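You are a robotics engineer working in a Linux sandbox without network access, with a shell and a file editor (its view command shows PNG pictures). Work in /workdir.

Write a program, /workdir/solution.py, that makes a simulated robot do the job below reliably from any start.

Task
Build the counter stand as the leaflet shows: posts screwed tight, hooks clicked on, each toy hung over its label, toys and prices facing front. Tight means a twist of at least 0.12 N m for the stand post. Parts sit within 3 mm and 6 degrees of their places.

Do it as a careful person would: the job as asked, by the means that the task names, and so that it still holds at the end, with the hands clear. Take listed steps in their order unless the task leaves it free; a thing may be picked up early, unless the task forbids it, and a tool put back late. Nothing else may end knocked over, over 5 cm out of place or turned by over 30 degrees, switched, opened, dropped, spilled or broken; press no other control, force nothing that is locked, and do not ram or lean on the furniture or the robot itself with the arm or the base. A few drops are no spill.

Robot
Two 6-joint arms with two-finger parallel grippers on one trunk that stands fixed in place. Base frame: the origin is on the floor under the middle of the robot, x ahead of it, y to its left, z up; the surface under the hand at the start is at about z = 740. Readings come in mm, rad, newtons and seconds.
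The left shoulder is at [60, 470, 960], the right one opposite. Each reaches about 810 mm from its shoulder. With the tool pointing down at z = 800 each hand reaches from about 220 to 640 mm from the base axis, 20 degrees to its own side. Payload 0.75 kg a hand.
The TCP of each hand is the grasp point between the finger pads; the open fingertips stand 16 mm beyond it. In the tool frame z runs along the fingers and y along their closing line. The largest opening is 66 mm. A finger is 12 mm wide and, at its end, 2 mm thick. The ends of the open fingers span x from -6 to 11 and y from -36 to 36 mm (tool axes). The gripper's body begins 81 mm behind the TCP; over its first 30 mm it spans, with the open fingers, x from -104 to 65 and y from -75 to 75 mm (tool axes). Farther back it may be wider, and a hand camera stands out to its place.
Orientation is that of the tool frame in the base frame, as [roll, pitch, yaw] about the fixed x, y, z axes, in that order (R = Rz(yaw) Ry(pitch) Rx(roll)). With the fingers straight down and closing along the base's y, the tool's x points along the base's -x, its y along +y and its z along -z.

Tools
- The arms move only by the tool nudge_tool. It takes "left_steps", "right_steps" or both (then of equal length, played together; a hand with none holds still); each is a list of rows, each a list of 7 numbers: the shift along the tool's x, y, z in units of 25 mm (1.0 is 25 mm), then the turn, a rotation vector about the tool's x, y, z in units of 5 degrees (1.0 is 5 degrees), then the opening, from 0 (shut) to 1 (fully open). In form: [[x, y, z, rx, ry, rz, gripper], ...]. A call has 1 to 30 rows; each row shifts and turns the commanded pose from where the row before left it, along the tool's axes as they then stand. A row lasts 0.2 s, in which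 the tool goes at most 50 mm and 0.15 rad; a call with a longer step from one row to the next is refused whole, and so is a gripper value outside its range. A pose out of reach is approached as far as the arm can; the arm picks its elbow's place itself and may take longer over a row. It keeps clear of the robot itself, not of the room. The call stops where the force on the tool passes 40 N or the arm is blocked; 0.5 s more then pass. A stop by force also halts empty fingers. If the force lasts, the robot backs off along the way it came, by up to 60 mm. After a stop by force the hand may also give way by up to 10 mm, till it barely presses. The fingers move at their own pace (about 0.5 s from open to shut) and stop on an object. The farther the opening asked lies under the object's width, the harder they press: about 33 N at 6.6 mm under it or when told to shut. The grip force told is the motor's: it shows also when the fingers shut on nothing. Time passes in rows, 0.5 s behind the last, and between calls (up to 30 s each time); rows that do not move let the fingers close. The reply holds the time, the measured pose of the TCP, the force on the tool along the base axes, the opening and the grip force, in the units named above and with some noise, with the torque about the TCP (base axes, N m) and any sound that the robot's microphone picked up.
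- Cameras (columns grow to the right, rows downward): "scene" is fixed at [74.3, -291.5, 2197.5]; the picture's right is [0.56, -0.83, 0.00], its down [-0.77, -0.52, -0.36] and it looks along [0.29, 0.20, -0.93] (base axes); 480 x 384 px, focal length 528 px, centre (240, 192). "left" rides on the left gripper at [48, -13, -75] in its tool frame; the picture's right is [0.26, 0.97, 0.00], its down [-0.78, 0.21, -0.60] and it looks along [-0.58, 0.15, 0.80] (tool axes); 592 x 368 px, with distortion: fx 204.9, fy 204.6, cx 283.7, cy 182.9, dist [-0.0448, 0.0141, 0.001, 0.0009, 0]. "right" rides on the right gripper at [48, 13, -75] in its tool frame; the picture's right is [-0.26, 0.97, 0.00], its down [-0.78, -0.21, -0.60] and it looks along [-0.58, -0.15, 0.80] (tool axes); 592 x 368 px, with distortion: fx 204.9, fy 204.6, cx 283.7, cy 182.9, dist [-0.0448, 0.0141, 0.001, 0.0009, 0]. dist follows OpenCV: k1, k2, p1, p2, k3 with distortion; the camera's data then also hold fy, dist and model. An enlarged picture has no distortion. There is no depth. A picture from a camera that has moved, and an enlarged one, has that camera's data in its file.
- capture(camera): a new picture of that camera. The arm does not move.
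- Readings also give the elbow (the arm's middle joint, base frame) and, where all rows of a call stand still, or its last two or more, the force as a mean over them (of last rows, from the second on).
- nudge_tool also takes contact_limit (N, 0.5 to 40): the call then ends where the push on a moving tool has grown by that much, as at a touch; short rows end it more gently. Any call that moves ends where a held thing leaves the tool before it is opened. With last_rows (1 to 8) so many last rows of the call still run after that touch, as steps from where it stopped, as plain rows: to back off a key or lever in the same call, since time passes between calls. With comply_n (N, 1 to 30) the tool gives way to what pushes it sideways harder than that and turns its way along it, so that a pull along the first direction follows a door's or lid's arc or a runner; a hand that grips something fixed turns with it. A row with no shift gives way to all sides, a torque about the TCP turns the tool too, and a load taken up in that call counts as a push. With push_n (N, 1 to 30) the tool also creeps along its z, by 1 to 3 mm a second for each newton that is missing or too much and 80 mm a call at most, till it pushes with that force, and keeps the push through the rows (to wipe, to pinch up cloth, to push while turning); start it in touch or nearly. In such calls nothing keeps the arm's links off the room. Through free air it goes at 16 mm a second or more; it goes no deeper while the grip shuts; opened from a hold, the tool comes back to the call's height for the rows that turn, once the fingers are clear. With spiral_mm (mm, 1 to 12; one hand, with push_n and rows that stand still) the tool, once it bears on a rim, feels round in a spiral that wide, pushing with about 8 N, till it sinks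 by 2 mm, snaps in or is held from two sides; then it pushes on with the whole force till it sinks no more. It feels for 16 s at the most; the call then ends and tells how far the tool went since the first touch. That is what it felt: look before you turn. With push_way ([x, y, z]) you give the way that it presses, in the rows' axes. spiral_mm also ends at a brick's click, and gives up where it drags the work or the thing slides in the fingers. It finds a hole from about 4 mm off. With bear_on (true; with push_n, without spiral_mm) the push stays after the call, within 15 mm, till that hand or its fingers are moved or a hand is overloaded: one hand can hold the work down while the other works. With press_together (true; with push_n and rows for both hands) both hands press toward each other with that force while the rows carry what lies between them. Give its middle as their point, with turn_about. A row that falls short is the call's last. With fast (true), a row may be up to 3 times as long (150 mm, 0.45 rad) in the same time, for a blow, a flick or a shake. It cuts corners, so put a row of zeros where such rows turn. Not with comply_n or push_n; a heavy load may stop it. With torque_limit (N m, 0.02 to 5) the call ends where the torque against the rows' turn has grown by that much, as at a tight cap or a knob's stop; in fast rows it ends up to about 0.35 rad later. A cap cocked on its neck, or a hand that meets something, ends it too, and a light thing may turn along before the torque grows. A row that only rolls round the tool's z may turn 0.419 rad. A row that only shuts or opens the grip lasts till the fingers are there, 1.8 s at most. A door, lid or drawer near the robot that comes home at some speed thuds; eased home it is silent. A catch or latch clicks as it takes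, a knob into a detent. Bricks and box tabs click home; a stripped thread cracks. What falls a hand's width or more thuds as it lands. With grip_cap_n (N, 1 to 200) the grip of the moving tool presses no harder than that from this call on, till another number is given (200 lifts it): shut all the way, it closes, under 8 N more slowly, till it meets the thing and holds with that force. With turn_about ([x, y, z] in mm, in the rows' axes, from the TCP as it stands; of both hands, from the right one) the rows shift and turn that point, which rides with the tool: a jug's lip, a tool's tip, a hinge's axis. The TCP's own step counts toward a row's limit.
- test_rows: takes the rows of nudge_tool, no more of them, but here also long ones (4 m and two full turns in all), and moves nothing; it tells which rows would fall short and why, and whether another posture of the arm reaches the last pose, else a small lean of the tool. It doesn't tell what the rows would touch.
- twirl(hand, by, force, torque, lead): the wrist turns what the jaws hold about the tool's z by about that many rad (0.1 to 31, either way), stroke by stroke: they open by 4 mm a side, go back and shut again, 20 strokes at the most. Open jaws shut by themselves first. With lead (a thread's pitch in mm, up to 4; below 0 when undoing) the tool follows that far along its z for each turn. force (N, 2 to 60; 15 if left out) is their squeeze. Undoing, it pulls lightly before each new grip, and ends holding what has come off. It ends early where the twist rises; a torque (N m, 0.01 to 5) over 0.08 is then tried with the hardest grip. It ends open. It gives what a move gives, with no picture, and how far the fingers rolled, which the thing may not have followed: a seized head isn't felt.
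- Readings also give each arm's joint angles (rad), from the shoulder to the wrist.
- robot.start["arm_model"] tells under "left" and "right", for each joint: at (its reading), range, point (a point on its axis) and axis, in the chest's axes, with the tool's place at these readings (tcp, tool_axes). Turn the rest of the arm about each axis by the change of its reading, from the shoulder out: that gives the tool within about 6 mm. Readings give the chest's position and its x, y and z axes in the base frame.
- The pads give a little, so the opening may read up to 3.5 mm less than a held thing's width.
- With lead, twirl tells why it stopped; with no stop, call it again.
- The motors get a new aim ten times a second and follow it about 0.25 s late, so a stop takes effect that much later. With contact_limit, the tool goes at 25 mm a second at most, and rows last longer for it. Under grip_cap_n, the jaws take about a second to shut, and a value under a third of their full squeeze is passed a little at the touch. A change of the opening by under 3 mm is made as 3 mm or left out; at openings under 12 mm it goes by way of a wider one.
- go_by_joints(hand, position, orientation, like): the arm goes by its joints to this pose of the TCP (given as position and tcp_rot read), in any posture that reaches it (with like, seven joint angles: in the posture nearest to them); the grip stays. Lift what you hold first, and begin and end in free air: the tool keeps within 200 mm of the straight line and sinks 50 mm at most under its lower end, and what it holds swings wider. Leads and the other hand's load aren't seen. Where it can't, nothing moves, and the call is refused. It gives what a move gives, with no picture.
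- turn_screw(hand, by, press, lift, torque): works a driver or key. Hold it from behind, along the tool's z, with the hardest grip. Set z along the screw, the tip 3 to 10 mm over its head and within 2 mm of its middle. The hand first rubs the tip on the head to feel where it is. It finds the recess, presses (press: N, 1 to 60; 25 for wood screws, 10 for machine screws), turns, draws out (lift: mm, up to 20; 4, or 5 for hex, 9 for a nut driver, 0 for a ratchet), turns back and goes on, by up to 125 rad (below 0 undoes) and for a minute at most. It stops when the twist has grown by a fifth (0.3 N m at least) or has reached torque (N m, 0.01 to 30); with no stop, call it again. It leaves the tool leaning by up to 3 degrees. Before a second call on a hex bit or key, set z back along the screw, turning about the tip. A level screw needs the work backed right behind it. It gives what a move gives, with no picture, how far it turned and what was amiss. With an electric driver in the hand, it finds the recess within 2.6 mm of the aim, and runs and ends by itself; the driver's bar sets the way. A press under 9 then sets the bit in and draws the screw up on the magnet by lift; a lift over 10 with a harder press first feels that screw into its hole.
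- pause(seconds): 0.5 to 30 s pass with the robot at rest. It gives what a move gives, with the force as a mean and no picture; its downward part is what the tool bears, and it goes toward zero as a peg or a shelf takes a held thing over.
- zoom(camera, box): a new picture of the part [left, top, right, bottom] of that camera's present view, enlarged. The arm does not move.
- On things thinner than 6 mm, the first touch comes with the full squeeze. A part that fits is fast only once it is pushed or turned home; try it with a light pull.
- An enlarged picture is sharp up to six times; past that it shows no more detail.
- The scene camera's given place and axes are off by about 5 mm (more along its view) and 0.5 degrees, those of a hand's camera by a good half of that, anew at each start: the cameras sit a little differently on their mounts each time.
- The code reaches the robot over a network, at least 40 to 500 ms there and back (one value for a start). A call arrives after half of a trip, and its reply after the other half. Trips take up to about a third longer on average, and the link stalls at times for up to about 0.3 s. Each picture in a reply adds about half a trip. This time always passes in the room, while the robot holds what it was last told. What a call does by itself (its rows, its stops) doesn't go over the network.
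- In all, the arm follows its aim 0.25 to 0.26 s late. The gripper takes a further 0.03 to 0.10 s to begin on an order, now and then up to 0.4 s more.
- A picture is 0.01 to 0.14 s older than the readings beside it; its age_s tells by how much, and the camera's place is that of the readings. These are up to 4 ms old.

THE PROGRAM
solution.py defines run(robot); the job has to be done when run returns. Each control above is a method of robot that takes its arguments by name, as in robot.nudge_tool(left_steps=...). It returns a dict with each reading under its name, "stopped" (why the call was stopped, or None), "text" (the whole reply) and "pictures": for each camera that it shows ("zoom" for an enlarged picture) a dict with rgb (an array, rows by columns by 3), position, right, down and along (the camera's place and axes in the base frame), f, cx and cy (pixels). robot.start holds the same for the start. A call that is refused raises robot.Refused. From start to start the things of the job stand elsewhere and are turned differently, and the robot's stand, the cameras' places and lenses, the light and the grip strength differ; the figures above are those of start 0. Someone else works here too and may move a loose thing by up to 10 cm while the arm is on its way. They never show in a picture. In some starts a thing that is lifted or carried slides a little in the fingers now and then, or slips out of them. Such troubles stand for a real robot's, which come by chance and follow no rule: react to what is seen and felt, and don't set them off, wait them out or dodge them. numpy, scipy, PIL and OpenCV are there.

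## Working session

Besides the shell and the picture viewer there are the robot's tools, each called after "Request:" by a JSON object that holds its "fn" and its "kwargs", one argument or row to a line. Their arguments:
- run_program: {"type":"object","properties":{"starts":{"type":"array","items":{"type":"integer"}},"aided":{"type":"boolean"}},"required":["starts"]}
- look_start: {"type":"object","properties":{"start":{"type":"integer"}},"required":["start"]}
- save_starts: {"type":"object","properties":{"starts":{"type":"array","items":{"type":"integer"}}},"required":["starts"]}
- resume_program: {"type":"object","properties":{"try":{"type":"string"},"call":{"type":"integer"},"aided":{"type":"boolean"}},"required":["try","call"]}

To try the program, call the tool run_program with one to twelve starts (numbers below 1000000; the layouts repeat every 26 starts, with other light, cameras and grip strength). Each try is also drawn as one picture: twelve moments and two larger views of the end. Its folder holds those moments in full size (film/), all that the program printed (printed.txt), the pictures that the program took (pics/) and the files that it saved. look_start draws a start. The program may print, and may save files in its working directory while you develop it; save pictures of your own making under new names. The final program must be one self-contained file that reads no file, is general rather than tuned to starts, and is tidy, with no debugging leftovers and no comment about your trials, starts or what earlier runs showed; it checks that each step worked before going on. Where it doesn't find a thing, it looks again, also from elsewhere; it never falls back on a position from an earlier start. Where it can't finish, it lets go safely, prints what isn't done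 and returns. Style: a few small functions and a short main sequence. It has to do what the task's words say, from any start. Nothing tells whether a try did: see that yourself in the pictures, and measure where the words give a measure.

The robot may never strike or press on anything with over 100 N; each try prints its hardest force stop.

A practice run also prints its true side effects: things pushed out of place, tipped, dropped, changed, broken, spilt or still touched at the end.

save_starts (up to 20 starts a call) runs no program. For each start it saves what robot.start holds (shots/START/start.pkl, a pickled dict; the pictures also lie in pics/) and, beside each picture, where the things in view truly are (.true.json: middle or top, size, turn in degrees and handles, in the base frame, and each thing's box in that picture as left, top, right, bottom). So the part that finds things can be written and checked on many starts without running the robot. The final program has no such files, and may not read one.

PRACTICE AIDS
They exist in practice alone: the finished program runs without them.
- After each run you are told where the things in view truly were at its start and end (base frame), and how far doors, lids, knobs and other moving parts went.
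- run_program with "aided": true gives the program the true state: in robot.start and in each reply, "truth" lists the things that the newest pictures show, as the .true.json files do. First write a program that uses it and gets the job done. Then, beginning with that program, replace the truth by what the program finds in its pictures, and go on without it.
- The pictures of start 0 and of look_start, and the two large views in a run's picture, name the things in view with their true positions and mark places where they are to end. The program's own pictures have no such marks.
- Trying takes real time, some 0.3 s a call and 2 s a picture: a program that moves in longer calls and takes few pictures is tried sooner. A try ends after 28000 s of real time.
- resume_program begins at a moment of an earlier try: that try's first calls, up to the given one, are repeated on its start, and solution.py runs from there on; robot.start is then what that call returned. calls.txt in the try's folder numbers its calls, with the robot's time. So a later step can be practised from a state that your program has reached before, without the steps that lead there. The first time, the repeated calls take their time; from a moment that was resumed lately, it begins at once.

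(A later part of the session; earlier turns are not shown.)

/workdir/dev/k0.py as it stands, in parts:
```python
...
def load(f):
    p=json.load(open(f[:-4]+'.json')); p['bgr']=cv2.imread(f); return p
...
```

```bash
cd /workdir; cat dev/k0.py dev/ex.py
```

```text
import numpy as np, cv2, pickle, json
from scipy.spatial.transform import Rotation as Rot
def rv(v): return cv2.Rodrigues(np.asarray(v,float))[0]
def lg(R): return Rot.from_matrix(R).as_rotvec()
def Rx(a): return rv([a,0,0])
def Ry(a): return rv([0,a,0])
def Rz(a): return rv([0,0,a])
def pose(p=(0,0,0),R=np.eye(3)):
    T=np.eye(4);T[:3,:3]=R;T[:3,3]=p;return T
inv=np.linalg.inv
def unit(v): v=np.asarray(v,float); return v/np.linalg.norm(v)
def app(T,P): return np.asarray(P,float)@T[:3,:3].T+T[:3,3]
SG={'left':-1,'right':1}
LO=np.array([-3.054,-1.815,0.035,-3.054,-1.8326,-3.054]);HI=np.array([3.054,1.2217,3.1067,3.054,2.199,3.054])
def frames(side,q):
    s=SG[side]
    A=pose([60,-470*s,960],Rz(s*q[0]));B=A@pose(R=Ry(q[1]));C=B@pose([59.55,0,300],Ry(q[2]))
    D=C@pose([0,0,300],Rz(s*q[3]));E=D@pose(R=Ry(q[4]));F=E@pose([0,0,199.7],Rz(s*q[5]))
    return [A,B,C,D,E,F]
def fk(side,q): return frames(side,q)[-1]
wrap=lambda a:(a+np.pi)%(2*np.pi)-np.pi
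def ik(side,T,near=None):
    s=SG[side]; w=T[:3,3]-199.7*T[:3,2]-[60,-470*s,960]
    L=np.hypot(59.55,300);o=np.arctan2(59.55,300);d=np.linalg.norm(w)
    c=(d*d-L*L-9e4)/(2*L*300)
    if abs(c)>1: return None
    e=np.arccos(c); q1=np.arctan2(w[1],w[0])
    q2=np.arctan2(np.hypot(w[0],w[1]),w[2])-np.arctan2(300*np.sin(e),L+300*np.cos(e))-o; q3=e+o
    M=(Rz(q1)@Ry(q2+q3)).T@T[:3,:3]; out=[]
    for g in (1,-1):
        q=np.array([s*q1,q2,q3,s*np.arctan2(g*M[1,2],g*M[0,2]),g*np.arccos(np.clip(M[2,2],-1,1)),s*np.arctan2(g*M[2,1],-g*M[2,0])])
        if (q>LO).all() and (q<HI).all(): out.append(q)
    if not out: return None
    return out[0] if near is None else min(out,key=lambda q:np.abs(q-near).sum())
def read(r,side): return pose(r[side+'_position'],Rot.from_euler('xyz',r[side+'_tcp_rot']).as_matrix())
def joints(r,side): return np.delete(r[side+'_joint angles'],2)
def campose(p): 
    R=np.array([p['right'],p['down'],p['along']]).T
    u,_,v=np.linalg.svd(R); return pose(p['position'],u@v)
def lookat(eye,at,up):
    z=unit(np.subtract(at,eye));x=unit(np.cross(z,up));return pose(eye,np.array([x,np.cross(z,x),z]).T)
class Arm:
    def __init__(s,robot,side):
        s.robot=robot;s.side=side;s.r=robot.start;s.cmd=read(s.r,side);s.g=1
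        if side in s.r.get('pictures',{}): s.mount=inv(s.cmd)@campose(s.r['pictures'][side])
    @property
    def T(s): return read(s.r,s.side)
    @property
    def q(s): return joints(s.r,s.side)
    def jump(s,T,q=None):
        if q is None: q=ik(s.side,T,s.q)
        s.r=s.robot.go_by_joints(hand=s.side,position=T[:3,3].tolist(),orientation=Rot.from_matrix(T[:3,:3]).as_euler('xyz').tolist(),like=np.insert(q,2,0).tolist());s.cmd=T.copy();return s.r
    def rows(s,Ts,**k):
        rows=[]
        for T in Ts:
            D=inv(s.cmd)@T;rows.append([*(D[:3,3]/25),*(lg(D[:3,:3])/np.radians(5)),s.g]);s.cmd=T.copy()
        for i in range(0,len(rows),30):
            s.r=s.robot.nudge_tool(**{s.side+'_steps':[[float(x) for x in r] for r in rows[i:i+30]]},**k)
            if s.r['stopped']: print('STOP',s.r['stopped']);break
        return s.r
    def line(s,T,step=30,ang=0.12,**k):
        A=s.cmd;w=lg(A[:3,:3].T@T[:3,:3]);d=T[:3,3]-A[:3,3]
        n=int(max(1,np.ceil(np.linalg.norm(d)/step),np.ceil(np.linalg.norm(w)/ang)))
        return s.rows([pose(A[:3,3]+d*i/n,A[:3,:3]@rv(w*i/n)) for i in range(1,n+1)],**k)
    def jline(s,T):
        q0=ik(s.side,s.cmd,s.q);q1=ik(s.side,T,q0);n=s.count(q0,q1)
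        return s.rows([fk(s.side,q0+(q1-q0)*i/n) for i in range(1,n+1)])
    def count(s,q0,q1):
        Ts=[fk(s.side,q0+(q1-q0)*i/20) for i in range(21)];D=[inv(a)@b for a,b in zip(Ts,Ts[1:])]
        return int(20*max(max(np.linalg.norm(d[:3,3])/42,np.linalg.norm(lg(d[:3,:3]))/0.135) for d in D))+1
    def grip(s,w): s.g=w/66; return s.rows([s.cmd])
def load(f):
    p=json.load(open(f[:-4]+'.json')); p['bgr']=cv2.imread(f); return p
def proj(p,P,T=None):
    T=campose(p) if T is None else T
    X=app(inv(T),P);x=X[...,0]/X[...,2];y=X[...,1]/X[...,2]
    if p.get('dist') is not None:
        k1,k2,p1,p2,k3=p['dist'];r=x*x+y*y;g=1+k1*r+k2*r*r+k3*r**3
        x,y=x*g+2*p1*x*y+p2*(r+2*x*x),y*g+p1*(r+2*y*y)+2*p2*x*y
    return np.stack([p['f']*x+p['cx'],p.get('fy',p['f'])*y+p['cy']],-1)
from k0 import *
DOWN=Ry(np.pi)
def park(side): return pose([250,-560*SG[side],1120],DOWN@Rz(0))
GP=np.array([[x,y,-z] for z in (81,130) for x in (-104,80) for y in(-75,75)]+[[0,36,16],[0,-36,16]])
def clear(side,T,posts,zmin=815):
    P=app(T,GP); P=np.vstack([P,(P[:,None]+P[None]).reshape(-1,3)/2])
    if P[:,2].min()<zmin: return False
    for p in posts:
        if ((np.hypot(P[:,0]-p[0],P[:,1]-p[1])<70)&(P[:,2]<1000)).any(): return False
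    if ((P[:,0]>640)&(P[:,1]<-20)).any() or (P[:,0]<170).any(): return False
    return True
def pathclear(a,T,posts,zmin=815):
    q0=ik(a.side,a.cmd,a.q);q1=ik(a.side,T,q0)
    if q1 is None or q1[4]<0.3 or q1[2]<0.5 or q1[1]>1.15: return False
    return all(clear(a.side,fk(a.side,q0+(q1-q0)*t),posts,zmin) for t in np.linspace(0,1,20)[1:])
def zoomat(robot,cam,pic,P,k):
    u=proj(pic,np.array(P,float));h,w=pic['rgb'].shape[:2]
    u=np.clip(u,[w/k/2,h/k/2],[w-w/k/2,h-h/k/2])
    return robot.zoom(camera=cam,box=[float(x) for x in(u[0]-w/k/2,u[1]-h/k/2,u[0]+w/k/2,u[1]+h/k/2)])['pictures']['zoom']
```

```bash
cd /workdir; cat dev/v0.py dev/m0.py; cat truthlib.py mont.py
```

```text
from k0 import *
from scipy.spatial import ConvexHull
def box(x0,x1,y0,y1,z0,z1): return np.array([[x,y,z] for x in(x0,x1) for y in(y0,y1) for z in(z0,z1)],float)
def ring(r,z,x=0,y=0,n=24):
    a=(np.arange(n)+.5)*2*np.pi/n; r=r*(1+(np.pi/n)**2/6); return np.stack([x+r*np.cos(a),y+r*np.sin(a),z+0*a],1)
def lathe(prof,x=0,y=0): return np.vstack([ring(r,z,x,y) for r,z in prof])
def prism(outline,axis,a,b): return np.vstack([np.insert(np.array(outline,float),axis,v,1) for v in(a,b)])
def rod(a,b,r):
    a,b=np.array(a,float),np.array(b,float);z=unit(b-a);x=np.array([1.,0,0]);R=np.array([x,np.cross(z,x),z])
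    c=ring(r,0,n=16)@R;return np.vstack([c+a,c+b])
def rect(x0,x1,y0,y1,axis,v): return np.insert(np.array([[x0,y0],[x1,y0],[x1,y1],[x0,y1]],float),axis,v,1)
class Shape:
    def __init__(s,solids,marks=()):
        s.V=np.vstack(list(solids)+[m for m,n in marks]);E=[];N=[];planes=[];k=0
        for P in solids:
            h=ConvexHull(P);eq=h.equations
            planes.append(np.unique(eq.round(5),axis=0))
            for f,(tri,nb) in enumerate(zip(h.simplices,h.neighbors)):
                for j,g in enumerate(nb):
                    if g>f and eq[f,:3]@eq[g,:3]<0.9995: E.append(np.delete(tri,j)+k);N.append([eq[f,:3],eq[g,:3]])
            k+=len(P)
        for m,n in marks:
            for i in range(len(m)): E.append([k+i,k+(i+1)%len(m)]);N.append([n,np.multiply(n,.5)])
            k+=len(m)
        s.E=np.array(E);s.N=np.array(N,float);s.sharp=(s.N[:,0]*s.N[:,1]).sum(1)<0.8
        s.planes=np.vstack(planes);s.first=np.cumsum([0]+[len(p) for p in planes[:-1]])
    def hides(s,P,eye,grow):
        a=P@s.planes[:,:3].T+s.planes[:,3]-grow;b=(eye-P)@s.planes[:,:3].T+1e-9;t=-a/b
        lo=np.maximum.reduceat(np.where(b<0,t,0),s.first,1).clip(0);hi=np.minimum.reduceat(np.where(b>0,t,1),s.first,1).clip(None,1)
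        return (lo<hi).any(1)
    def samples(s,pic,T,gap=5,occ=()):
        eye=inv(T)[:3,3];A,B=s.V[s.E[:,0]],s.V[s.E[:,1]]
        f=np.einsum('ijk,ik->ij',s.N,eye-A)>0;sil=f[:,0]!=f[:,1]
        e=np.flatnonzero(sil|(f[:,0]&s.sharp));a,b=app(T,A[e]),app(T,B[e])
        L=np.linalg.norm(a/np.linalg.norm(a,axis=1)[:,None]-b/np.linalg.norm(b,axis=1)[:,None],axis=1)*pic['f']+1e-6
        c=np.cumsum(L);at=np.arange(gap/2,c[-1],gap);k=np.searchsorted(c,at);t=(c[k]-at)/L[k];e=e[k]
        P=A[e]+(B-A)[e]*t[:,None];X=app(T,P);u=cproj(pic,X);h,w=pic['rgb'].shape[:2]
        ok=(X[:,2]>15)&(np.abs(X[:,:2]).max(1)<1.7*X[:,2])&(u>3).all(1)&(u<[w-4,h-4]).all(1)&~s.hides(P,eye,-0.12)
        for o,To,g in occ: ok&=~o.hides(app(inv(To),X),inv(To)[:3,3],g)
        return s.E[e[ok]],t[ok],sil[e[ok]]
I4=np.eye(4)
def cproj(pic,X): return proj(pic,X,I4)-OFF
import os
OFF=float(os.environ.get('OFF',0.5));GAM=float(os.environ.get('GAM',2.2))
def pts(V,E,t): return V[E[:,0]]+(V[E[:,1]]-V[E[:,0]])*t[:,None]
def prep(pic):
    if 'im' not in pic: pic['im']=cv2.GaussianBlur(np.sqrt(pic['rgb'].astype('f4')+10)*20,(0,0),0.6)
    return pic['im']
def profiles(pic,u,n,L):
    if 'lin' not in pic: pic['lin']=cv2.GaussianBlur((pic['rgb'].astype('f4')/255)**GAM,(0,0),0.6)
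    im=pic['lin'];d=np.arange(-L-1,L+1.01,.5);t=n[:,::-1]*[1,-1];v=0
    for k in(-1.5,0,1.5):
        m=((u+k*t)[:,None]+n[:,None]*d[:,None]).astype('f4');v=v+cv2.remap(im,m[...,0],m[...,1],cv2.INTER_CUBIC,borderMode=cv2.BORDER_REPLICATE)/3
    return d[1:-1],np.linalg.norm(v[:,2:]-v[:,:-2],axis=2),255/GAM/(v[:,2:-2].mean(2).clip(0)+.003)**(1-1/GAM)
def match(pic,V,E,t,T,L):
    P=pts(V,E,t);u=cproj(pic,app(T,P));n=(cproj(pic,app(T,pts(V,E,t+1e-3)))-u)[:,::-1]*[1,-1];n/=np.linalg.norm(n,axis=1)[:,None]+1e-12
    d,g,gain=profiles(pic,u,n,np.ceil(L));a,b,c=g[:,:-2],g[:,1:-1],g[:,2:]
    pos=d[1:-1]+.25*(a-c)/np.minimum(a+c-2*b,-1e-6)
    k=b*gain;sc=np.where((b>a)&(b>=c)&(k>3),k/(k+15),0)*np.exp(-(d[1:-1]/L)**2);j=sc.argmax(1);i=np.arange(len(j))
    return u+n*pos[i,j].clip(-L-1,L+1)[:,None],n,sc[i,j]
def tw(x): return pose(x[:3],rv(x[3:]))
def bundle(views,make,p0,free,Ls=(8,5,3,2,1.5,1.5),sig=2):
    """views: dicts pic,T(cam<-obj),occ. make(p)->solids,marks"""
    p=dict(p0);vert=lambda p:(lambda s,m:np.vstack(list(s)+[a for a,_ in m]))(*make(p))
    for L in Ls:
        S=Shape(*make(p));dV=[(vert({**p,k:p[k]+.01})-S.V) for k in free];nf=len(free)
        H=np.zeros((nf+6*len(views),)*2);g=np.zeros(len(H))
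        H[:nf,:nf]=np.eye(nf)/sig**2;g[:nf]=[(p0[k]-p[k])/sig**2 for k in free];H[nf:,nf:]=np.diag(np.tile([1e-2]*3+[1e2]*3,len(views)))
        for i,v in enumerate(views):
            pic,T=v['pic'],v['T'];E,t,sil=S.samples(pic,T,3,v.get('occ',()));v['q']=0;v['n']=len(t)
            if len(t)<10: continue
            z,n,w=match(pic,S.V,E,t,T,L);f=lambda V,T:((cproj(pic,app(T,pts(V,E,t)))-z)*n).sum(1)
            r=f(S.V,T);J=np.array([(f(S.V+d,T)-r)/.01 for d in dV]+[(f(S.V,T@tw(e*1e-4))-r)/1e-4 for e in np.eye(6)]).T
            v['q']=np.mean((w>.1)&(abs(r)<.8));v['rms']=np.median(abs(r));rr=r
            for _ in range(4):
                W=w/(1+(rr/(L/4))**2);K=J[:,nf:];rr=r-K@np.linalg.solve(K.T*W@K+np.diag([1e-2]*3+[1e2]*3),K.T@(W*r))
            ix=np.r_[:nf,nf+6*i:nf+6*i+6];H[np.ix_(ix,ix)]+=J.T*W@J;g[ix]-=J.T@(W*r);v['H']=K.T*W@K
        x=np.linalg.solve(H,g)
        for k,d in zip(free,x): p[k]+=d
        for i,v in enumerate(views): v['T']=v['T']@tw(x[nf+6*i:nf+6*i+6])
    sd=np.sqrt(np.diag(inv(H)))[:nf]
    if free: print(' '.join('%s=%.2f(%.2f)'%(k,p[k],e) for k,e in zip(free,sd)))
    return p
def draw(pic,items,k=1,im=None):
    if im is None: im=cv2.resize(pic['rgb'][:,:,::-1],None,fx=k,fy=k,interpolation=cv2.INTER_CUBIC)
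    for S,T in items:
        E,t,sil=S.samples(pic,T,3/k)
        for u in (cproj(pic,app(T,pts(S.V,E,t)))+.5)*k-.5: im[int(round(u[1])),int(round(u[0]))]=(0,255,0)
    return im
def grid(ims,cols,f):
    h=max(i.shape[0] for i in ims);w=max(i.shape[1] for i in ims);M=np.zeros((h*((len(ims)-1)//cols+1),w*cols,3),'u1')
    for k,i in enumerate(ims): M[k//cols*h:k//cols*h+i.shape[0],k%cols*w:k%cols*w+i.shape[1]]=i
    cv2.imwrite('/workdir/tmp/'+f,M)
def search(pic,S,Ts,R,occ=()):
    im=cv2.GaussianBlur(prep(pic),(0,0),1);gx=cv2.Sobel(im,-1,1,0)/8;gy=cv2.Sobel(im,-1,0,1)/8;maps=[]
    tot=(gx*gx+gy*gy).sum(2)
    for a in np.arange(8)*np.pi/8:
        e=((gx*np.cos(a)+gy*np.sin(a))**2).sum(2);m=(e/(tot+9))*(e/(tot+1e-3))**3
        maps.append(np.pad(cv2.GaussianBlur(cv2.dilate(m.astype('f4'),np.ones((3,3))),(0,0),1),R))
    best=(-1,)
    for T in Ts:
        E,t,sil=S.samples(pic,T,8,occ)
        if len(t)<10: continue
        u=cproj(pic,app(T,pts(S.V,E,t)));d=cproj(pic,app(T,pts(S.V,E,t+1e-3)))-u;b=np.round(np.arctan2(-d[:,0],d[:,1])*8/np.pi).astype(int)%8
        acc=sum(maps[k][y:y+2*R+1,x:x+2*R+1] for k,(x,y) in zip(b,np.round(u).astype(int)))/(len(t)+10)
        _,m,_,(x,y)=cv2.minMaxLoc(acc)
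        if m>best[0]:
            c=unit(app(T,pts(S.V,E,t)).mean(0));c2=unit(c/c[2]+np.array([x-R,y-R,0])/pic['f'])
            best=(m,pose(R=rv(np.cross(c,c2)))@T)
    return best
def base(p):
    t=p['t'];return [box(-192,192,-p['w'],p['w'],0,t)]+[lathe([(p['r'],t-1),(p['r'],24),(p['r']-1,25)],x*p['sx'],p['sy']) for x in(-1,1)],[(rect(x*p['lx']-p['lw'],x*p['lx']+p['lw'],p['l0'],p['l1'],2,t),[0,0,1]) for x in(-3,-1,1,3)]
BASE=dict(t=12,w=68,r=4,sx=172,sy=42,lx=42.5,lw=33,l0=-60,l1=-24)
from v0 import *
from types import SimpleNamespace as NS
def hook(p):
    p=NS(**p);g=p.g;o=p.o
    return [prism([(-o,3),(-g,3),(-g,p.fz+p.fc),(-o+.6,p.fz),(-o,p.fz)],0,-12,12),prism([(o,3),(g,3),(g,p.bz+p.bc),(o-.6,p.bz),(o,p.bz)],0,-12,12),box(-12,12,-o,o,p.tz,3),
      rod([0,-o,p.lz],[0,p.ly,p.lz2],p.r),rod([0,p.ly,p.lz2],[0,p.ty,p.tzz],p.r),rod([0,-o+1,p.az],[0,p.ky,p.uz],p.r),rod([0,p.ky,p.uz],[0,p.py,p.uz],p.r),
      prism([(-p.pw,p.p0),(p.pw,p.p0),(p.pw,p.pc),(p.pt,p.p1),(-p.pt,p.p1),(-p.pw,p.pc)],1,o-88,p.py)],[]
HOOK=dict(g=2.4,o=5.4,fz=-23,fc=4,bz=-17,bc=4,tz=0,lz=-19,lz2=-19,ly=-68,ty=-77,tzz=-14,r=2,az=0,ky=-14,uz=10,py=-79.6,pw=10,p0=7,pc=22,pt=8,p1=25)
def bar(p):
    p=NS(**p)
    return [box(-p.L,p.L,p.y0,p.y1,p.z0,p.z1)]+[lathe([(10,0),(10,50)],x,0) for x in(-172,172)]+[prism([(x+s*p.n0,p.z1),(x+s*p.n1,p.nz),(x+s*p.n2,p.nz),(x+s*p.n3,p.z1)],1,p.y0,p.y1) for x in(-127.5,-42.5,42.5,127.5) for s in(1,-1)],[(ring(p.ri,50,x,0),[0,0,1]) for x in(-172,172)]+[(rect(x-p.mw,x+p.mw,p.m0,p.m1,1,p.y0),[0,-1,0]) for x in(-127.5,-42.5,42.5,127.5)]
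BAR=dict(L=178,y0=-14,y1=-10,z0=0,z1=20,n0=13.5,n1=16,n2=18,n3=19,nz=24,ri=6,mw=9,m0=3,m1=17)
def head(p):
    p=NS(**p);return [box(-p.L,p.L,-p.t,p.t,p.z0,60)]+[lathe([(10,0),(10,p.h0),(p.r,p.h1)],x,0) for x in(-172,172)],[]
HEAD=dict(L=164,t=2,z0=0,h0=31,h1=34,r=8)
def post(p):
    p=NS(**p);return [s for x in(-38,38) for s in[lathe([(14,0),(14,p.f0),(p.r1,p.f1)],x),lathe([(p.r1,p.f1),(p.r1,p.sh)],x),lathe([(p.r2,p.sh),(p.r2,p.t0),(p.r3,220)],x)]]+[box(-p.bx,p.bx,-p.by,p.by,-14,0)],[]
POST=dict(f0=14,f1=20,r1=9,sh=145,r2=5.5,t0=210,r3=3,bx=66,by=28)
def rrect(w,z0,z1,r,n=4):
    return [(sx*(w-r)+r*np.cos(a),zc+r*np.sin(a)) for k,(sx,zc) in enumerate([(1,z1-r),(-1,z1-r),(-1,z0+r),(1,z0+r)]) for a in (k+np.linspace(0,1,n))*np.pi/2]
def card(p):
    p=NS(**p);sl=np.insert(np.array(rrect(p.sw,p.s0,p.s1,p.sr,3)),1,0,1)
    return [prism(rrect(36,-56,56,p.r),1,-1.5,0)],[(sl,[0,1,0])]
CARD=dict(r=5,sw=13,s0=39,s1=49,sr=4)
def tpose(t,c,R=np.eye(3)): return pose(t['centre'],Rz(np.radians(t['yaw']))@R)@pose(-np.array(c,float))
fing=Shape([np.array([[x,s*y,z] for z,xs,ys in[(16,(-5,6),(33,35)),(-45,(-32,32),(36,58)),(-85,(-32,32),(36,58))] for x in xs for y in ys]) for s in(1,-1)])
AX=[2,1,1,2,1,2]
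def truecam(d,pic):
    s=d['side'];T=read(d['r'],s);q=ik(s,T,joints(d['r'],s))
    off,sh={'left':([-.51,-.3,.23,1.49,-1.29,-.16],[-3.4,1.2,-1]),'right':([-.8,-.1,.38,3,2.56,3.66],[9.5,-2.5,-2])}[s]
    return pose(sh)@fk(s,q+np.radians(off))@inv(T)@campose(pic)
def mkviews(D,spec,make,p,R=40):
    S=Shape(*make(p));vs=[]
    for n,Os in spec:
        d=D[n];pic=d['zoom'][0];occ=[(fing,inv(campose(pic))@read(d['r'],d['side']),3)];Ts=[inv(truecam(d,pic))@O for O in Os]
        for r in (R,8):
            m,T=search(pic,S,[pose([0,0,z],Rz(a))@T for T in Ts for a in np.linspace(-1,1,3)*r/1200 for z in np.linspace(-1,1,5)*r/5],r,occ);Ts=[T]
        vs.append(dict(pic=pic,T=T,occ=occ))
    return vs
import json
def things(s):
    th={}
    for c in ['scene','left','right']:
        for t in json.load(open(f'/workdir/shots/{s}/pics/000_{c}.true.json'))['things']:
            th[(t['name'],tuple(t['centre']))]=t
    return [th[k] for k in sorted(th)]
import sys, cv2, numpy as np
def mont(files,out,cols,scale=1):
    ims=[cv2.imread(f) for f in files]
    h=max(i.shape[0] for i in ims); w=max(i.shape[1] for i in ims)
    rows=(len(ims)+cols-1)//cols
    M=np.zeros((rows*h,cols*w,3),np.uint8)
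    for k,i in enumerate(ims):
        M[k//cols*h:k//cols*h+i.shape[0],k%cols*w:k%cols*w+i.shape[1]]=i
    if scale!=1: M=cv2.resize(M,None,fx=scale,fy=scale,interpolation=cv2.INTER_CUBIC if scale>1 else cv2.INTER_AREA)
    cv2.imwrite(out,M)
if __name__=='__main__':
    mont(sys.argv[4:],sys.argv[1],int(sys.argv[2]),float(sys.argv[3]))
```

```bash
cd /workdir; ls runs runs/*/ tmp pics | head -150
```

```text
pics:

runs:
002_start1
004_start2
005_start5
006_start21
006_start31
006_start5
007_start5
008_start5

runs/002_start1/:
pics

runs/004_start2/:
bar.png
base.png
calls.txt
card2.png
cards.png
film
film.png
hooks.png
l1.png
l2.png
l3.png
l4.png
l5.png
l6.png
leaf.png
pics
price.png
printed.txt
solution.py

runs/005_start5/:
calls.txt
film
film.png
pics
printed.txt
solution.py

runs/006_start21/:
calls.txt
data.pkl
film
film.png
pics
printed.txt
solution.py

runs/006_start31/:
calls.txt
data.pkl
film
film.png
pics
printed.txt
solution.py

runs/006_start5/:
calls.txt
data.pkl
film
film.png
pics
printed.txt
solution.py

runs/007_start5/:
barend2_0.png
barend3_0.png
barend_0.png
calls.txt
card2_0.png
card3_0.png
card_0.png
data.pkl
film
film.png
grip0_0.png
grip0_1.png
grip0_2.png
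grip0_3.png
grip1_0.png
grip1_1.png
grip1_2.png
grip1_3.png
grip2_0.png
grip2_1.png
grip2_2.png
grip2_3.png
grip3_0.png
grip3_1.png
grip3_2.png
grip3_3.png
grip4_0.png
grip4_1.png
grip4_2.png
grip4_3.png
grip_0.png
head_0.png
headback_0.png
hook4_0.png
hook4b_0.png
hookrack2_0.png
hookrack3_0.png
hookrack_0.png
hookside2_0.png
hookside_0.png
pics
post_0.png
postfoot_0.png
posttop_0.png
price_0.png
printed.txt
rack_0.png
solution.py
stud_0.png

runs/008_start5/:
calls.txt
film
film.png
pics
printed.txt
solution.py

tmp:
a.png
b.png
e1.py
e2.py
e3.py
e4.py
e5.py
e6.py
err.pkl
hk.pkl
```

View /workdir/start0/pics/000_scene.png

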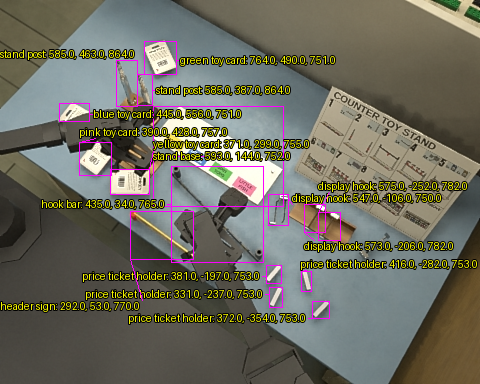

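View /workdir/runs/004_start2/leaf.png

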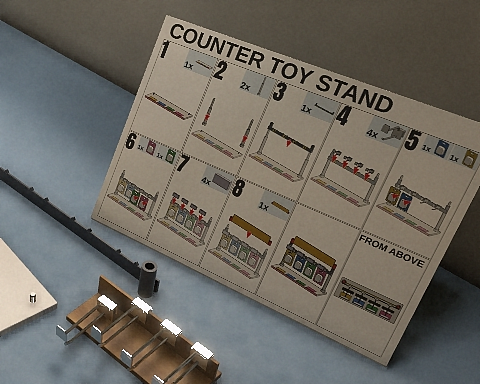

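```bash
cd /workdir; python mont.py tmp/a.png 3 1.3 runs/004_start2/l[1-6].png; cd runs/007_start5; python ../../mont.py ../../tmp/b.png 3 1 card_0.png card2_0.png card3_0.png hookrack_0.png hookrack2_0.png hookside_0.png price_0.png rack_0.png grip0_0.png
```

```text
(no output)
```

View /workdir/tmp/a.png

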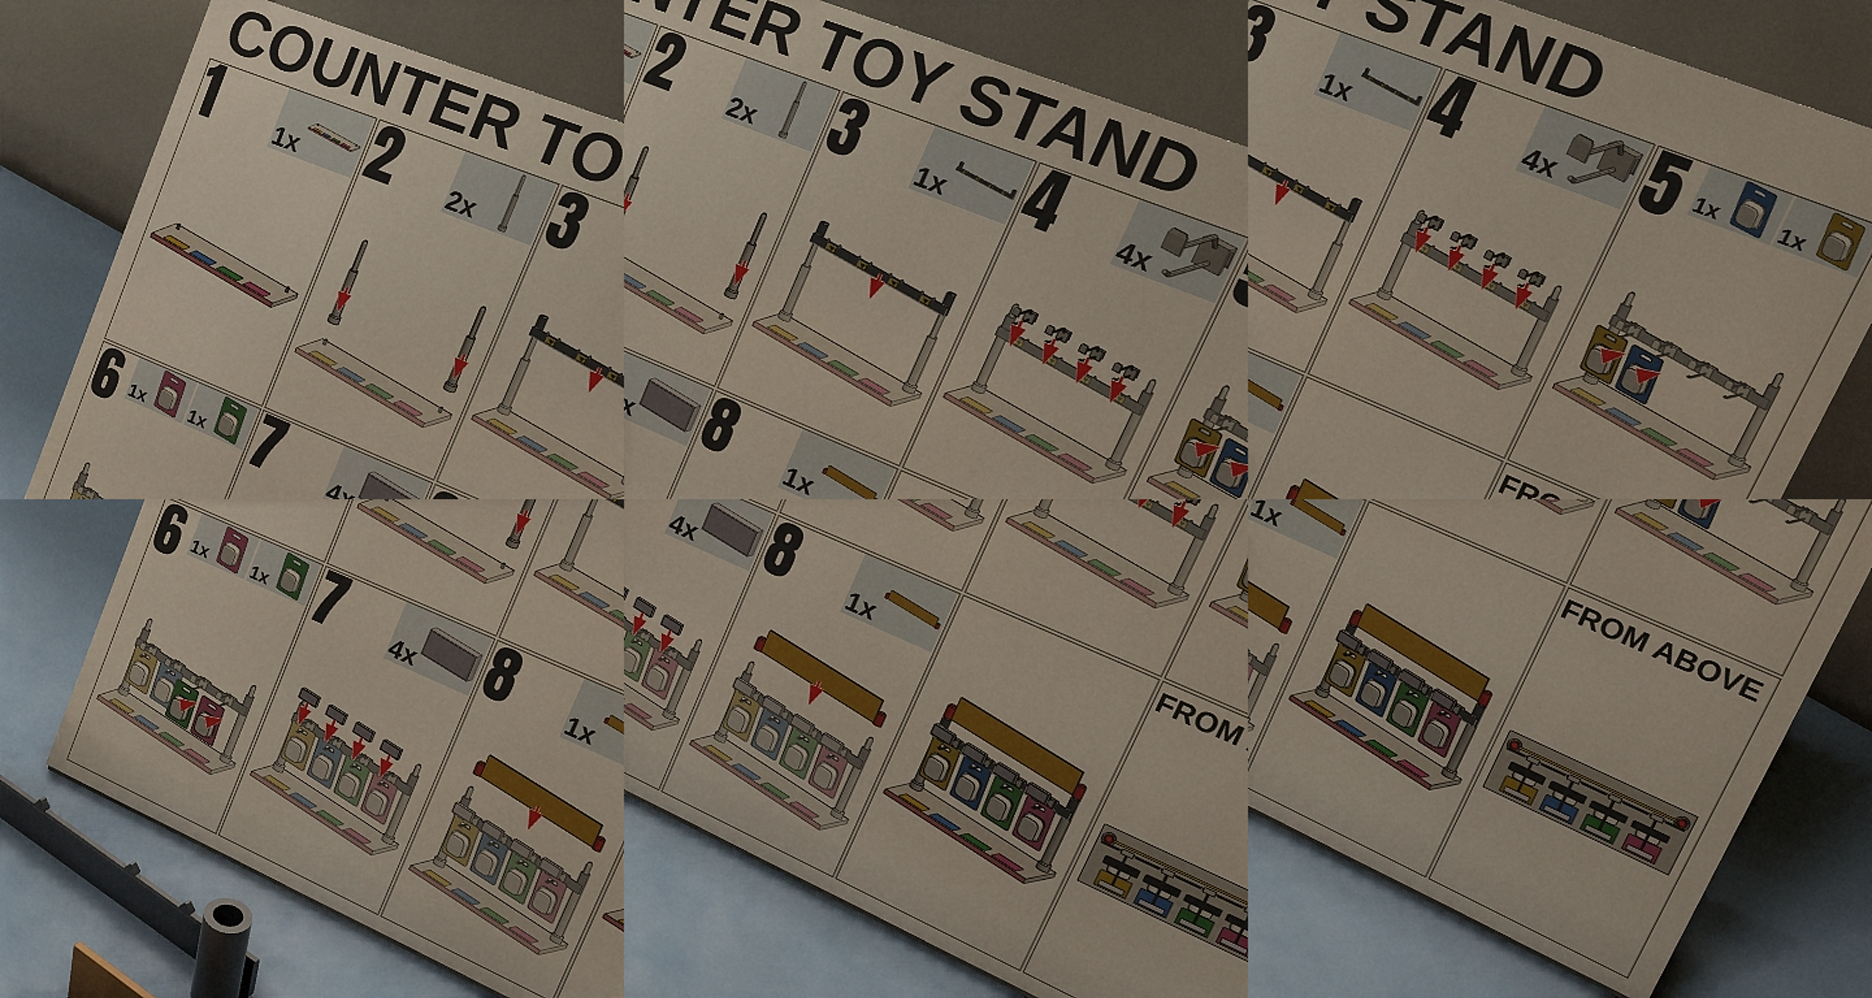

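View /workdir/tmp/b.png

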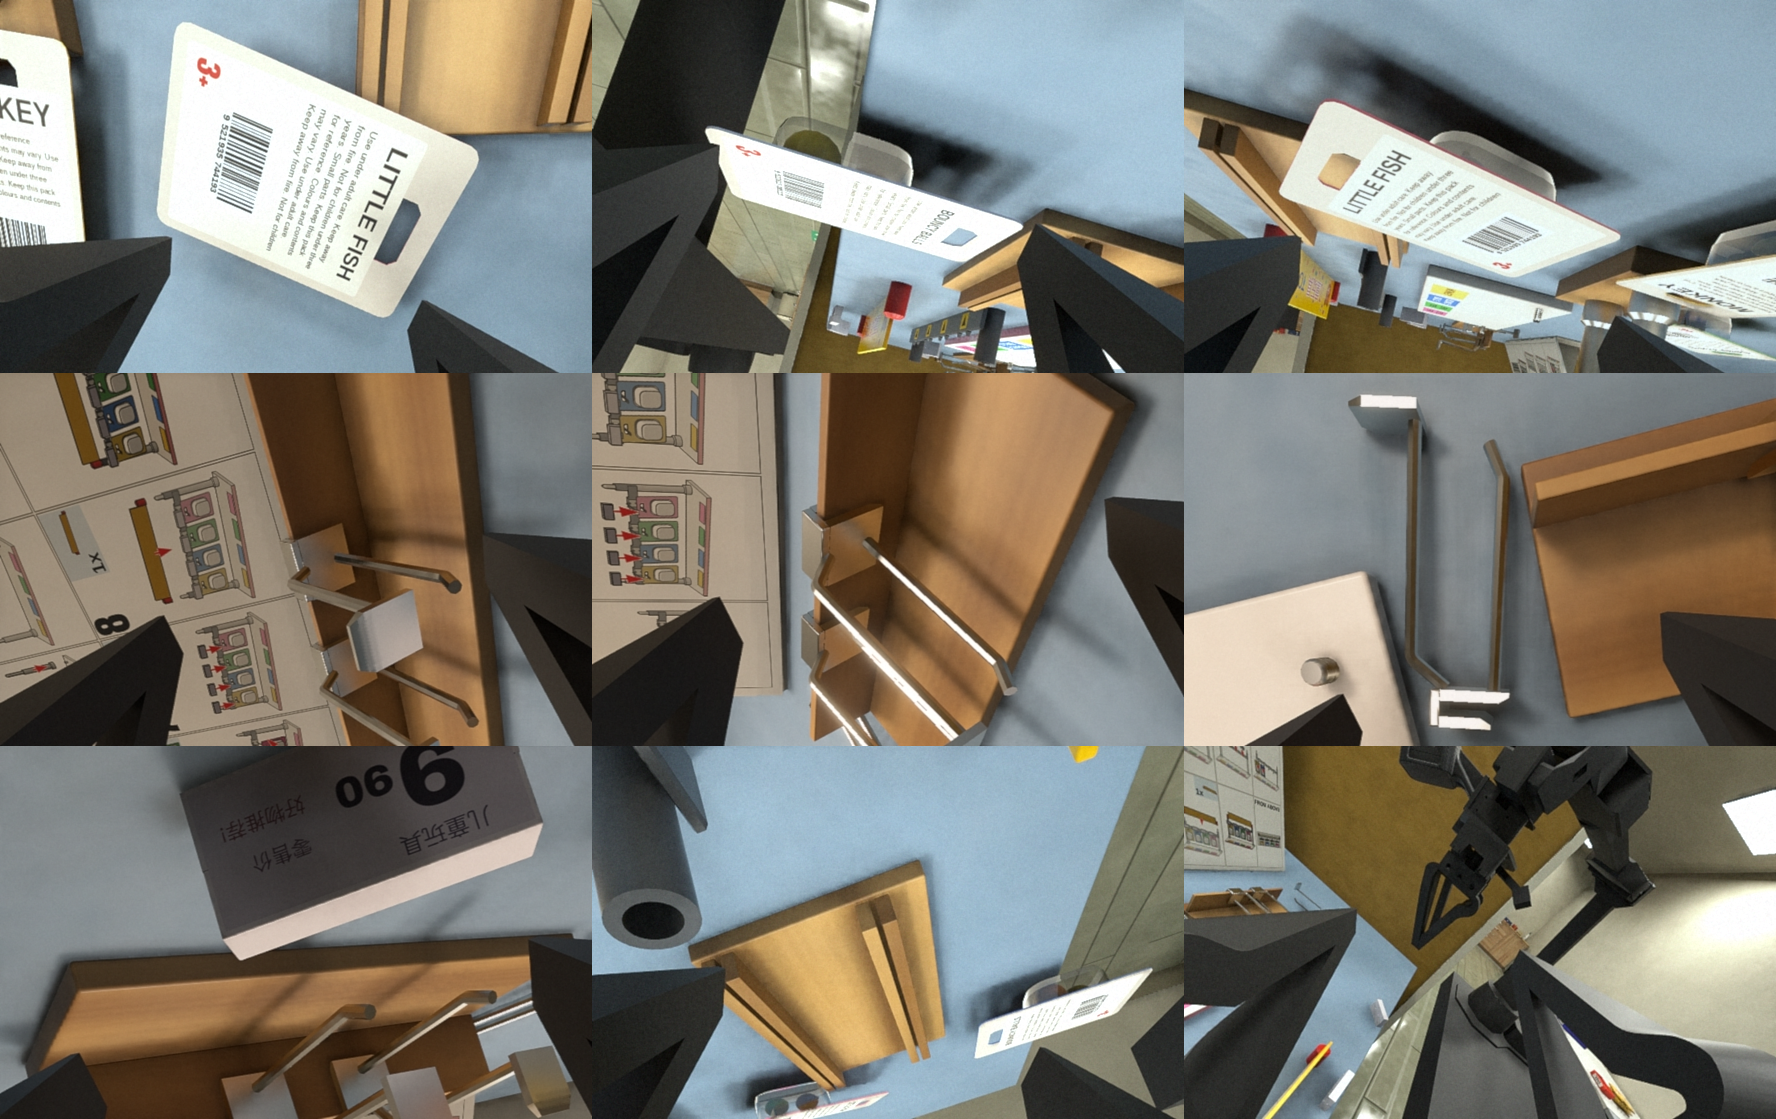

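```bash
cd /workdir; python - <<'E'
import pickle,numpy as np,sys
sys.path.insert(0,'dev')
from k0 import *
D=pickle.load(open('runs/007_start5/data.pkl','rb'))
print(D.keys())
d=D['card'];print(d.keys())
for k in ('pic',):
    if k in d: print({a:b for a,b in d[k].items() if a!='rgb'})
print({a:b for a,b in d['zoom'][0].items() if a!='rgb'})
print(d['r']['text'])
D=pickle.load(open('runs/006_start5/data.pkl','rb'))
print(type(D),len(D)); 
print(D[0].keys() if isinstance(D,list) else D.keys()); print(D[-1].keys())
S=pickle.load(open('shots/5/start.pkl','rb'));print(S.keys());print({a:b for a,b in S['pictures']['scene'].items() if a!='rgb'})
E
head -12 runs/008_start5/calls.txt | cut -c1-200; cut -c1-170 runs/008_start5/printed.txt | head -45; ps aux | head -20
```

```text
dict_keys(['data', 'truth'])
1 1.1 s nudge_tool
2 3.2 s go_by_joints
3 4.4 s nudge_tool
4 6.7 s go_by_joints
5 10.1 s nudge_tool
6 11.2 s pause
7 12.8 s pause
8 16.4 s pause
9 27.0 s pause
10 57.6 s pause
11 61.4 s nudge_tool
12 62.5 s pause
arr 10.1 dq [ 0.   8.5 12.7  0.6  6.4  1.2] dp [-4.8 -2.5 -7.4] F [-3.0, -2.0, -0.3] [-0.05, 0.05, 0.02]
    11.2 dq [ 0.2  8.7 12.1  0.6  4.8  1.4] dp [-4.4 -2.2 -7.3] F [-3.0, -1.3, 0.3] [-0.03, 0.05, 0.0]
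    12.8 dq [0.1 9.9 9.8 0.6 5.9 1.3] dp [-4.  -2.  -7.2] F [-2.5, -1.0, -0.1] [-0.02, 0.0, 0.02]
    16.4 dq [ 0.8 10.1  9.3 -0.5  5.3  1.3] dp [-3.8 -1.8 -7.1] F [-1.1, -1.6, 0.3] [-0.02, 0.02, 0.03]
    27.0 dq [ 2.   9.7  9.8 -0.5  3.1  2.6] dp [-3.8 -1.2 -7.1] F [-1.4, -1.1, 0.9] [-0.01, 0.03, 0.02]
    57.6 dq [ 2.3 14.9  4.6 -0.5  5.   1.9] dp [-3.  -0.6 -7.9] F [0.0, -1.0, 0.1] [-0.02, 0.01, 0.03]
arr 61.4 dq [-3.  16.7 10.5 -5.2  1.7 -7.8] dp [  0.1  -3.4 -16.2] F [-5.3, -5.8, -0.5] [-0.04, -0.02, 0.02]
    62.5 dq [-2.6 18.8  4.2 -5.5  5.7  1.8] dp [ -0.1  -2.8 -15.4] F [-5.9, -5.7, -0.2] [0.02, -0.05, 0.01]
    64.1 dq [-3.1 21.7 -2.  -6.4 10.7  2.6] dp [  0.   -2.7 -15.3] F [-4.3, -5.7, 0.3] [0.02, -0.05, -0.02]
    67.7 dq [-3.  23.  -4.1 -6.9 11.3  3.5] dp [  0.1  -2.5 -15.4] F [-4.0, -4.0, -0.1] [-0.01, -0.06, 0.03]
    78.3 dq [-2.3 22.9 -1.9 -6.8  6.9  4. ] dp [  0.2  -2.2 -15.9] F [-2.3, -2.6, 0.8] [0.0, -0.02, 0.01]
    108.9 dq [-1.9 26.9 -3.5 -5.2  8.2  3. ] dp [ -0.3  -1.9 -17.9] F [0.2, -0.6, 1.0] [0.0, 0.0, 0.02]
arr 114.1 dq [10.5 25.  -3.1  3.4  4.1 14.6] dp [ 0.   3.9 -7.8] F [2.8, 1.7, -0.4] [0.07, -0.06, -0.01]
    115.2 dq [11.  22.2 -0.   0.7  3.9 12. ] dp [-0.7  3.5 -7.6] F [4.2, 0.8, -0.5] [0.08, -0.04, 0.0]
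    116.7 dq [10.4 22.7 -0.6  2.1  5.4 10.7] dp [-0.9  3.4 -7.7] F [3.1, 1.2, -0.4] [0.09, -0.07, -0.06]
    120.3 dq [10.  20.5  3.   1.7  4.  11.2] dp [-1.7  3.1 -8. ] F [2.7, 1.1, -0.5] [0.07, -0.03, -0.03]
    130.9 dq [ 9.4 18.7  3.6  0.2  5.8 10.4] dp [-2.1  2.5 -7.5] F [1.1, 0.8, -1.3] [0.03, -0.06, -0.01]
    161.5 dq [ 7.8 15.5  5.8 -0.9  5.2 10.8] dp [-2.6  1.7 -7. ] F [0.8, -0.1, -0.6] [0.0, -0.03, -0.04]
arr 163.9 dq [-3.2  6.7 15.1 -3.6 -1.3 -8.5] dp [-3.  -4.  -7.3] F [-4.3, -2.1, -0.3] [-0.07, -0.04, 0.07]
    165.0 dq [-3.1  7.1 12.9 -1.5 -1.3 -7.2] dp [-2.6 -3.3 -6.8] F [-3.2, -3.3, -0.3] [-0.02, -0.03, 0.05]
    166.6 dq [-2.8  7.5 11.8 -1.5 -0.7 -6.9] dp [-2.5 -3.1 -6.7] F [-2.9, -2.1, -0.5] [0.0, -0.02, 0.06]
    170.4 dq [-2.5  8.6  9.5 -1.5  0.5 -6.6] dp [-2.2 -2.8 -6.5] F [-3.0, -3.0, -0.1] [0.02, -0.06, 0.07]
    181.0 dq [-1.1  9.3  7.8 -1.6 -0.4 -5.1] dp [-1.9 -1.9 -6.3] F [-1.5, -0.8, 0.0] [-0.04, -0.04, 0.03]
    211.6 dq [-0.6 13.1  4.7  0.7  0.8 -3.5] dp [-1.7 -1.1 -7.1] F [-0.4, -0.6, 0.4] [0.02, -0.01, 0.0]
x1 212.4 dq [-0.6 13.1  4.7  0.7  0.8 -3.5] dp [-1.7 -1.1 -7.1] F [-0.4, -1.0, 0.0] [-0.03, 0.02, 0.02]
x2 213.2 dq [-0.2 13.2  4.4 -0.4  2.9 -2.7] dp [-2.  -1.3 -7.1] F [-2.5, -2.0, 0.4] [0.01, -0.04, 0.0]
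x4 214.0 dq [-0.1 17.6 -0.  -0.4  3.1 -2.6] dp [-1.  -0.7 -7.7] F [-3.2, -1.8, -0.7] [0.0, -0.05, 0.03]
x8 214.8 dq [ -4.2  26.6 -14.9   0.5   8.9  -5. ] dp [ 2.4 -0.7 -7.4] F [-4.3, -1.9, -0.4] [-0.01, -0.02, -0.06]
x8 215.6 dq [ -4.4  27.  -15.9   0.5   9.5  -5.2] dp [ 2.6 -0.7 -7.3] F [-4.2, -1.8, -0.3] [0.02, -0.06, -0.02]
x4 216.4 dq [ -4.5  26.9 -15.7   0.8   7.4  -6.3] dp [ 2.9 -0.5 -7.3] F [1.6, 0.8, 0.9] [-0.03, 0.04, -0.03]
x0 217.2 dq [-4.2 27.6  2.2  0.7 -0.2 -5.1] dp [ -0.6  -2.3 -12.7] F [4.3, 1.6, -0.4] [-0.05, 0.04, 0.05]
z2 218.1 dq [-3.  27.5  1.5 -0.6  3.5 -3.4] dp [ -1.2  -2.3 -12.5] F [2.5, 1.2, -1.6] [0.0, -0.04, 0.03]
z4 218.9 dq [-3.3 25.5  1.1 -0.4 10.  -3.8] dp [ -2.1  -2.9 -11.5] F [1.8, 1.7, -0.7] [0.04, -0.04, 0.01]
z8 219.7 dq [-3.8 25.  -0.6 -0.5 21.2 -4.3] dp [ -3.5  -3.9 -10.8] F [0.3, 0.4, -2.3] [0.03, -0.05, 0.01]
z8 220.6 dq [-3.7 23.6 -0.2 -0.4 20.2 -4.2] dp [ -3.4  -3.8 -10.3] F [0.9, -0.3, -1.8] [0.0, -0.06, 0.04]
z0 221.3 dq [-3.9 22.5  2.6  0.5  0.5 -4.6] dp [ -0.7  -2.2 -10.6] F [3.4, 1.7, -0.1] [-0.05, 0.04, 0.05]
down 222.8 dq [-3.3 13.3 -0.1  0.6  0.4 -4.1] dp [ 0.1 -1.5 -5.8] F [2.1, 0.6, 0.6] [-0.01, -0.01, 0.03]
down 224.2 dq [-3.5  9.3 -1.8  0.8  3.1 -4.4] dp [ 0.2 -1.5 -3.6] F [0.6, -0.6, 0.8] [-0.03, 0.04, -0.02]
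down 225.6 dq [-3.7  5.2  4.   0.8 -0.6 -4.6] dp [-0.6 -2.  -3.4] F [0.4, 0.1, 1.4] [-0.05, 0.05, 0.04]
down 227.0 dq [-3.   5.3  1.3  0.8  2.  -3.9] dp [-0.5 -1.6 -2.7] F [0.9, -1.0, 1.0] [-0.06, 0.05, 0.04]
shut 228.2 dq [-2.2  5.7  4.3 -3.9 -0.4 -1.1] dp [-0.7 -2.3 -3.7] F [-0.4, 0.0, 0.4] [0.01, -0.03, 0.06]
over 230.6 dq [ 0.2  3.6 -1.3 -7.   1.3 -2. ] dp [-0.2 -0.6 -0.7] F [0.3, -0.2, 1.3] [0.0, 0.02, 0.03]
STOP stopped in row 12 (right hand): the force on the tool changed by as much as was asked; the commanded pose now lies on the row's line, as far along as the tool got
touch 233.6 dq [ -1.5 -66.6   3.1  -4.3  63.8   0.9] dp [ 0.  -0.7 15.9] F [-0.8, -0.6, 0.9] [0.04, -0.08, -0.01]
stopped in row 12 (right hand): the force on the tool changed by as much as was asked; the commanded pose now lies on the row's line, as far along as the tool got [ 300. 
USER       PID %CPU %MEM    VSZ   RSS TTY      STAT START   TIME COMMAND
root         1  0.3  0.3  64792 12792 ?        S<Ll 08:01   0:07 /process_api --firecracker-init --addr 0.0.0.0:2024 --max-ws-buffer-size 32768 --block-local-connections --log-vsock-port 5002 --control-vsock-port 5001 --listen-vsock-port 2024 --tcp-readiness-only --auth-required
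root         2  0.0  0.0      0     0 ?        S    08:01   0:00 [kthreadd]
root         3  0.0  0.0      0     0 ?        S    08:01   0:00 [pool_workqueue_release]
root         4  0.0  0.0      0     0 ?        I<   08:01   0:00 [kworker/R-rcu_gp]
root         5  0.0  0.0      0     0 ?        I<   08:01   0:00 [kworker/R-sync_wq]
root         6  0.0  0.0      0     0 ?        I<   08:01   0:00 [kworker/R-kvfree_rcu_reclaim]
root         7  0.0  0.0      0     0 ?        I<   08:01   0:00 [kworker/R-slub_flushwq]
root         8  0.0  0.0      0     0 ?        I<   08:01   0:00 [kworker/R-netns]
root        10  0.0  0.0      0     0 ?        I<   08:01   0:00 [kworker/0:0H-kblockd]
root        13  0.0  0.0      0     0 ?        I<   08:01   0:00 [kworker/R-mm_percpu_wq]
root        14  0.0  0.0      0     0 ?        S    08:01   0:00 [ksoftirqd/0]
root        15  0.0  0.0      0     0 ?        I    08:01   0:00 [rcu_preempt]
root        16  0.0  0.0      0     0 ?        S    08:01   0:00 [rcu_exp_par_gp_kthread_worker/0]
root        17  0.0  0.0      0     0 ?        S    08:01   0:00 [rcu_exp_gp_kthread_worker]
root        18  0.0  0.0      0     0 ?        S    08:01   0:00 [migration/0]
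root        19  0.0  0.0      0     0 ?        I<   08:01   0:00 [kworker/R-vmap_drain]
root        20  0.0  0.0      0     0 ?        I<   08:01   0:00 [kworker/R-vmap_drain_helpers]
root        21  0.0  0.0      0     0 ?        S    08:01   0:00 [cpuhp/0]
root        22  0.0  0.0      0     0 ?        S    08:01   0:00 [cpuhp/1]Traceback (most recent call last):
  File "<stdin>", line 6, in <module>
KeyError: 'card'
```

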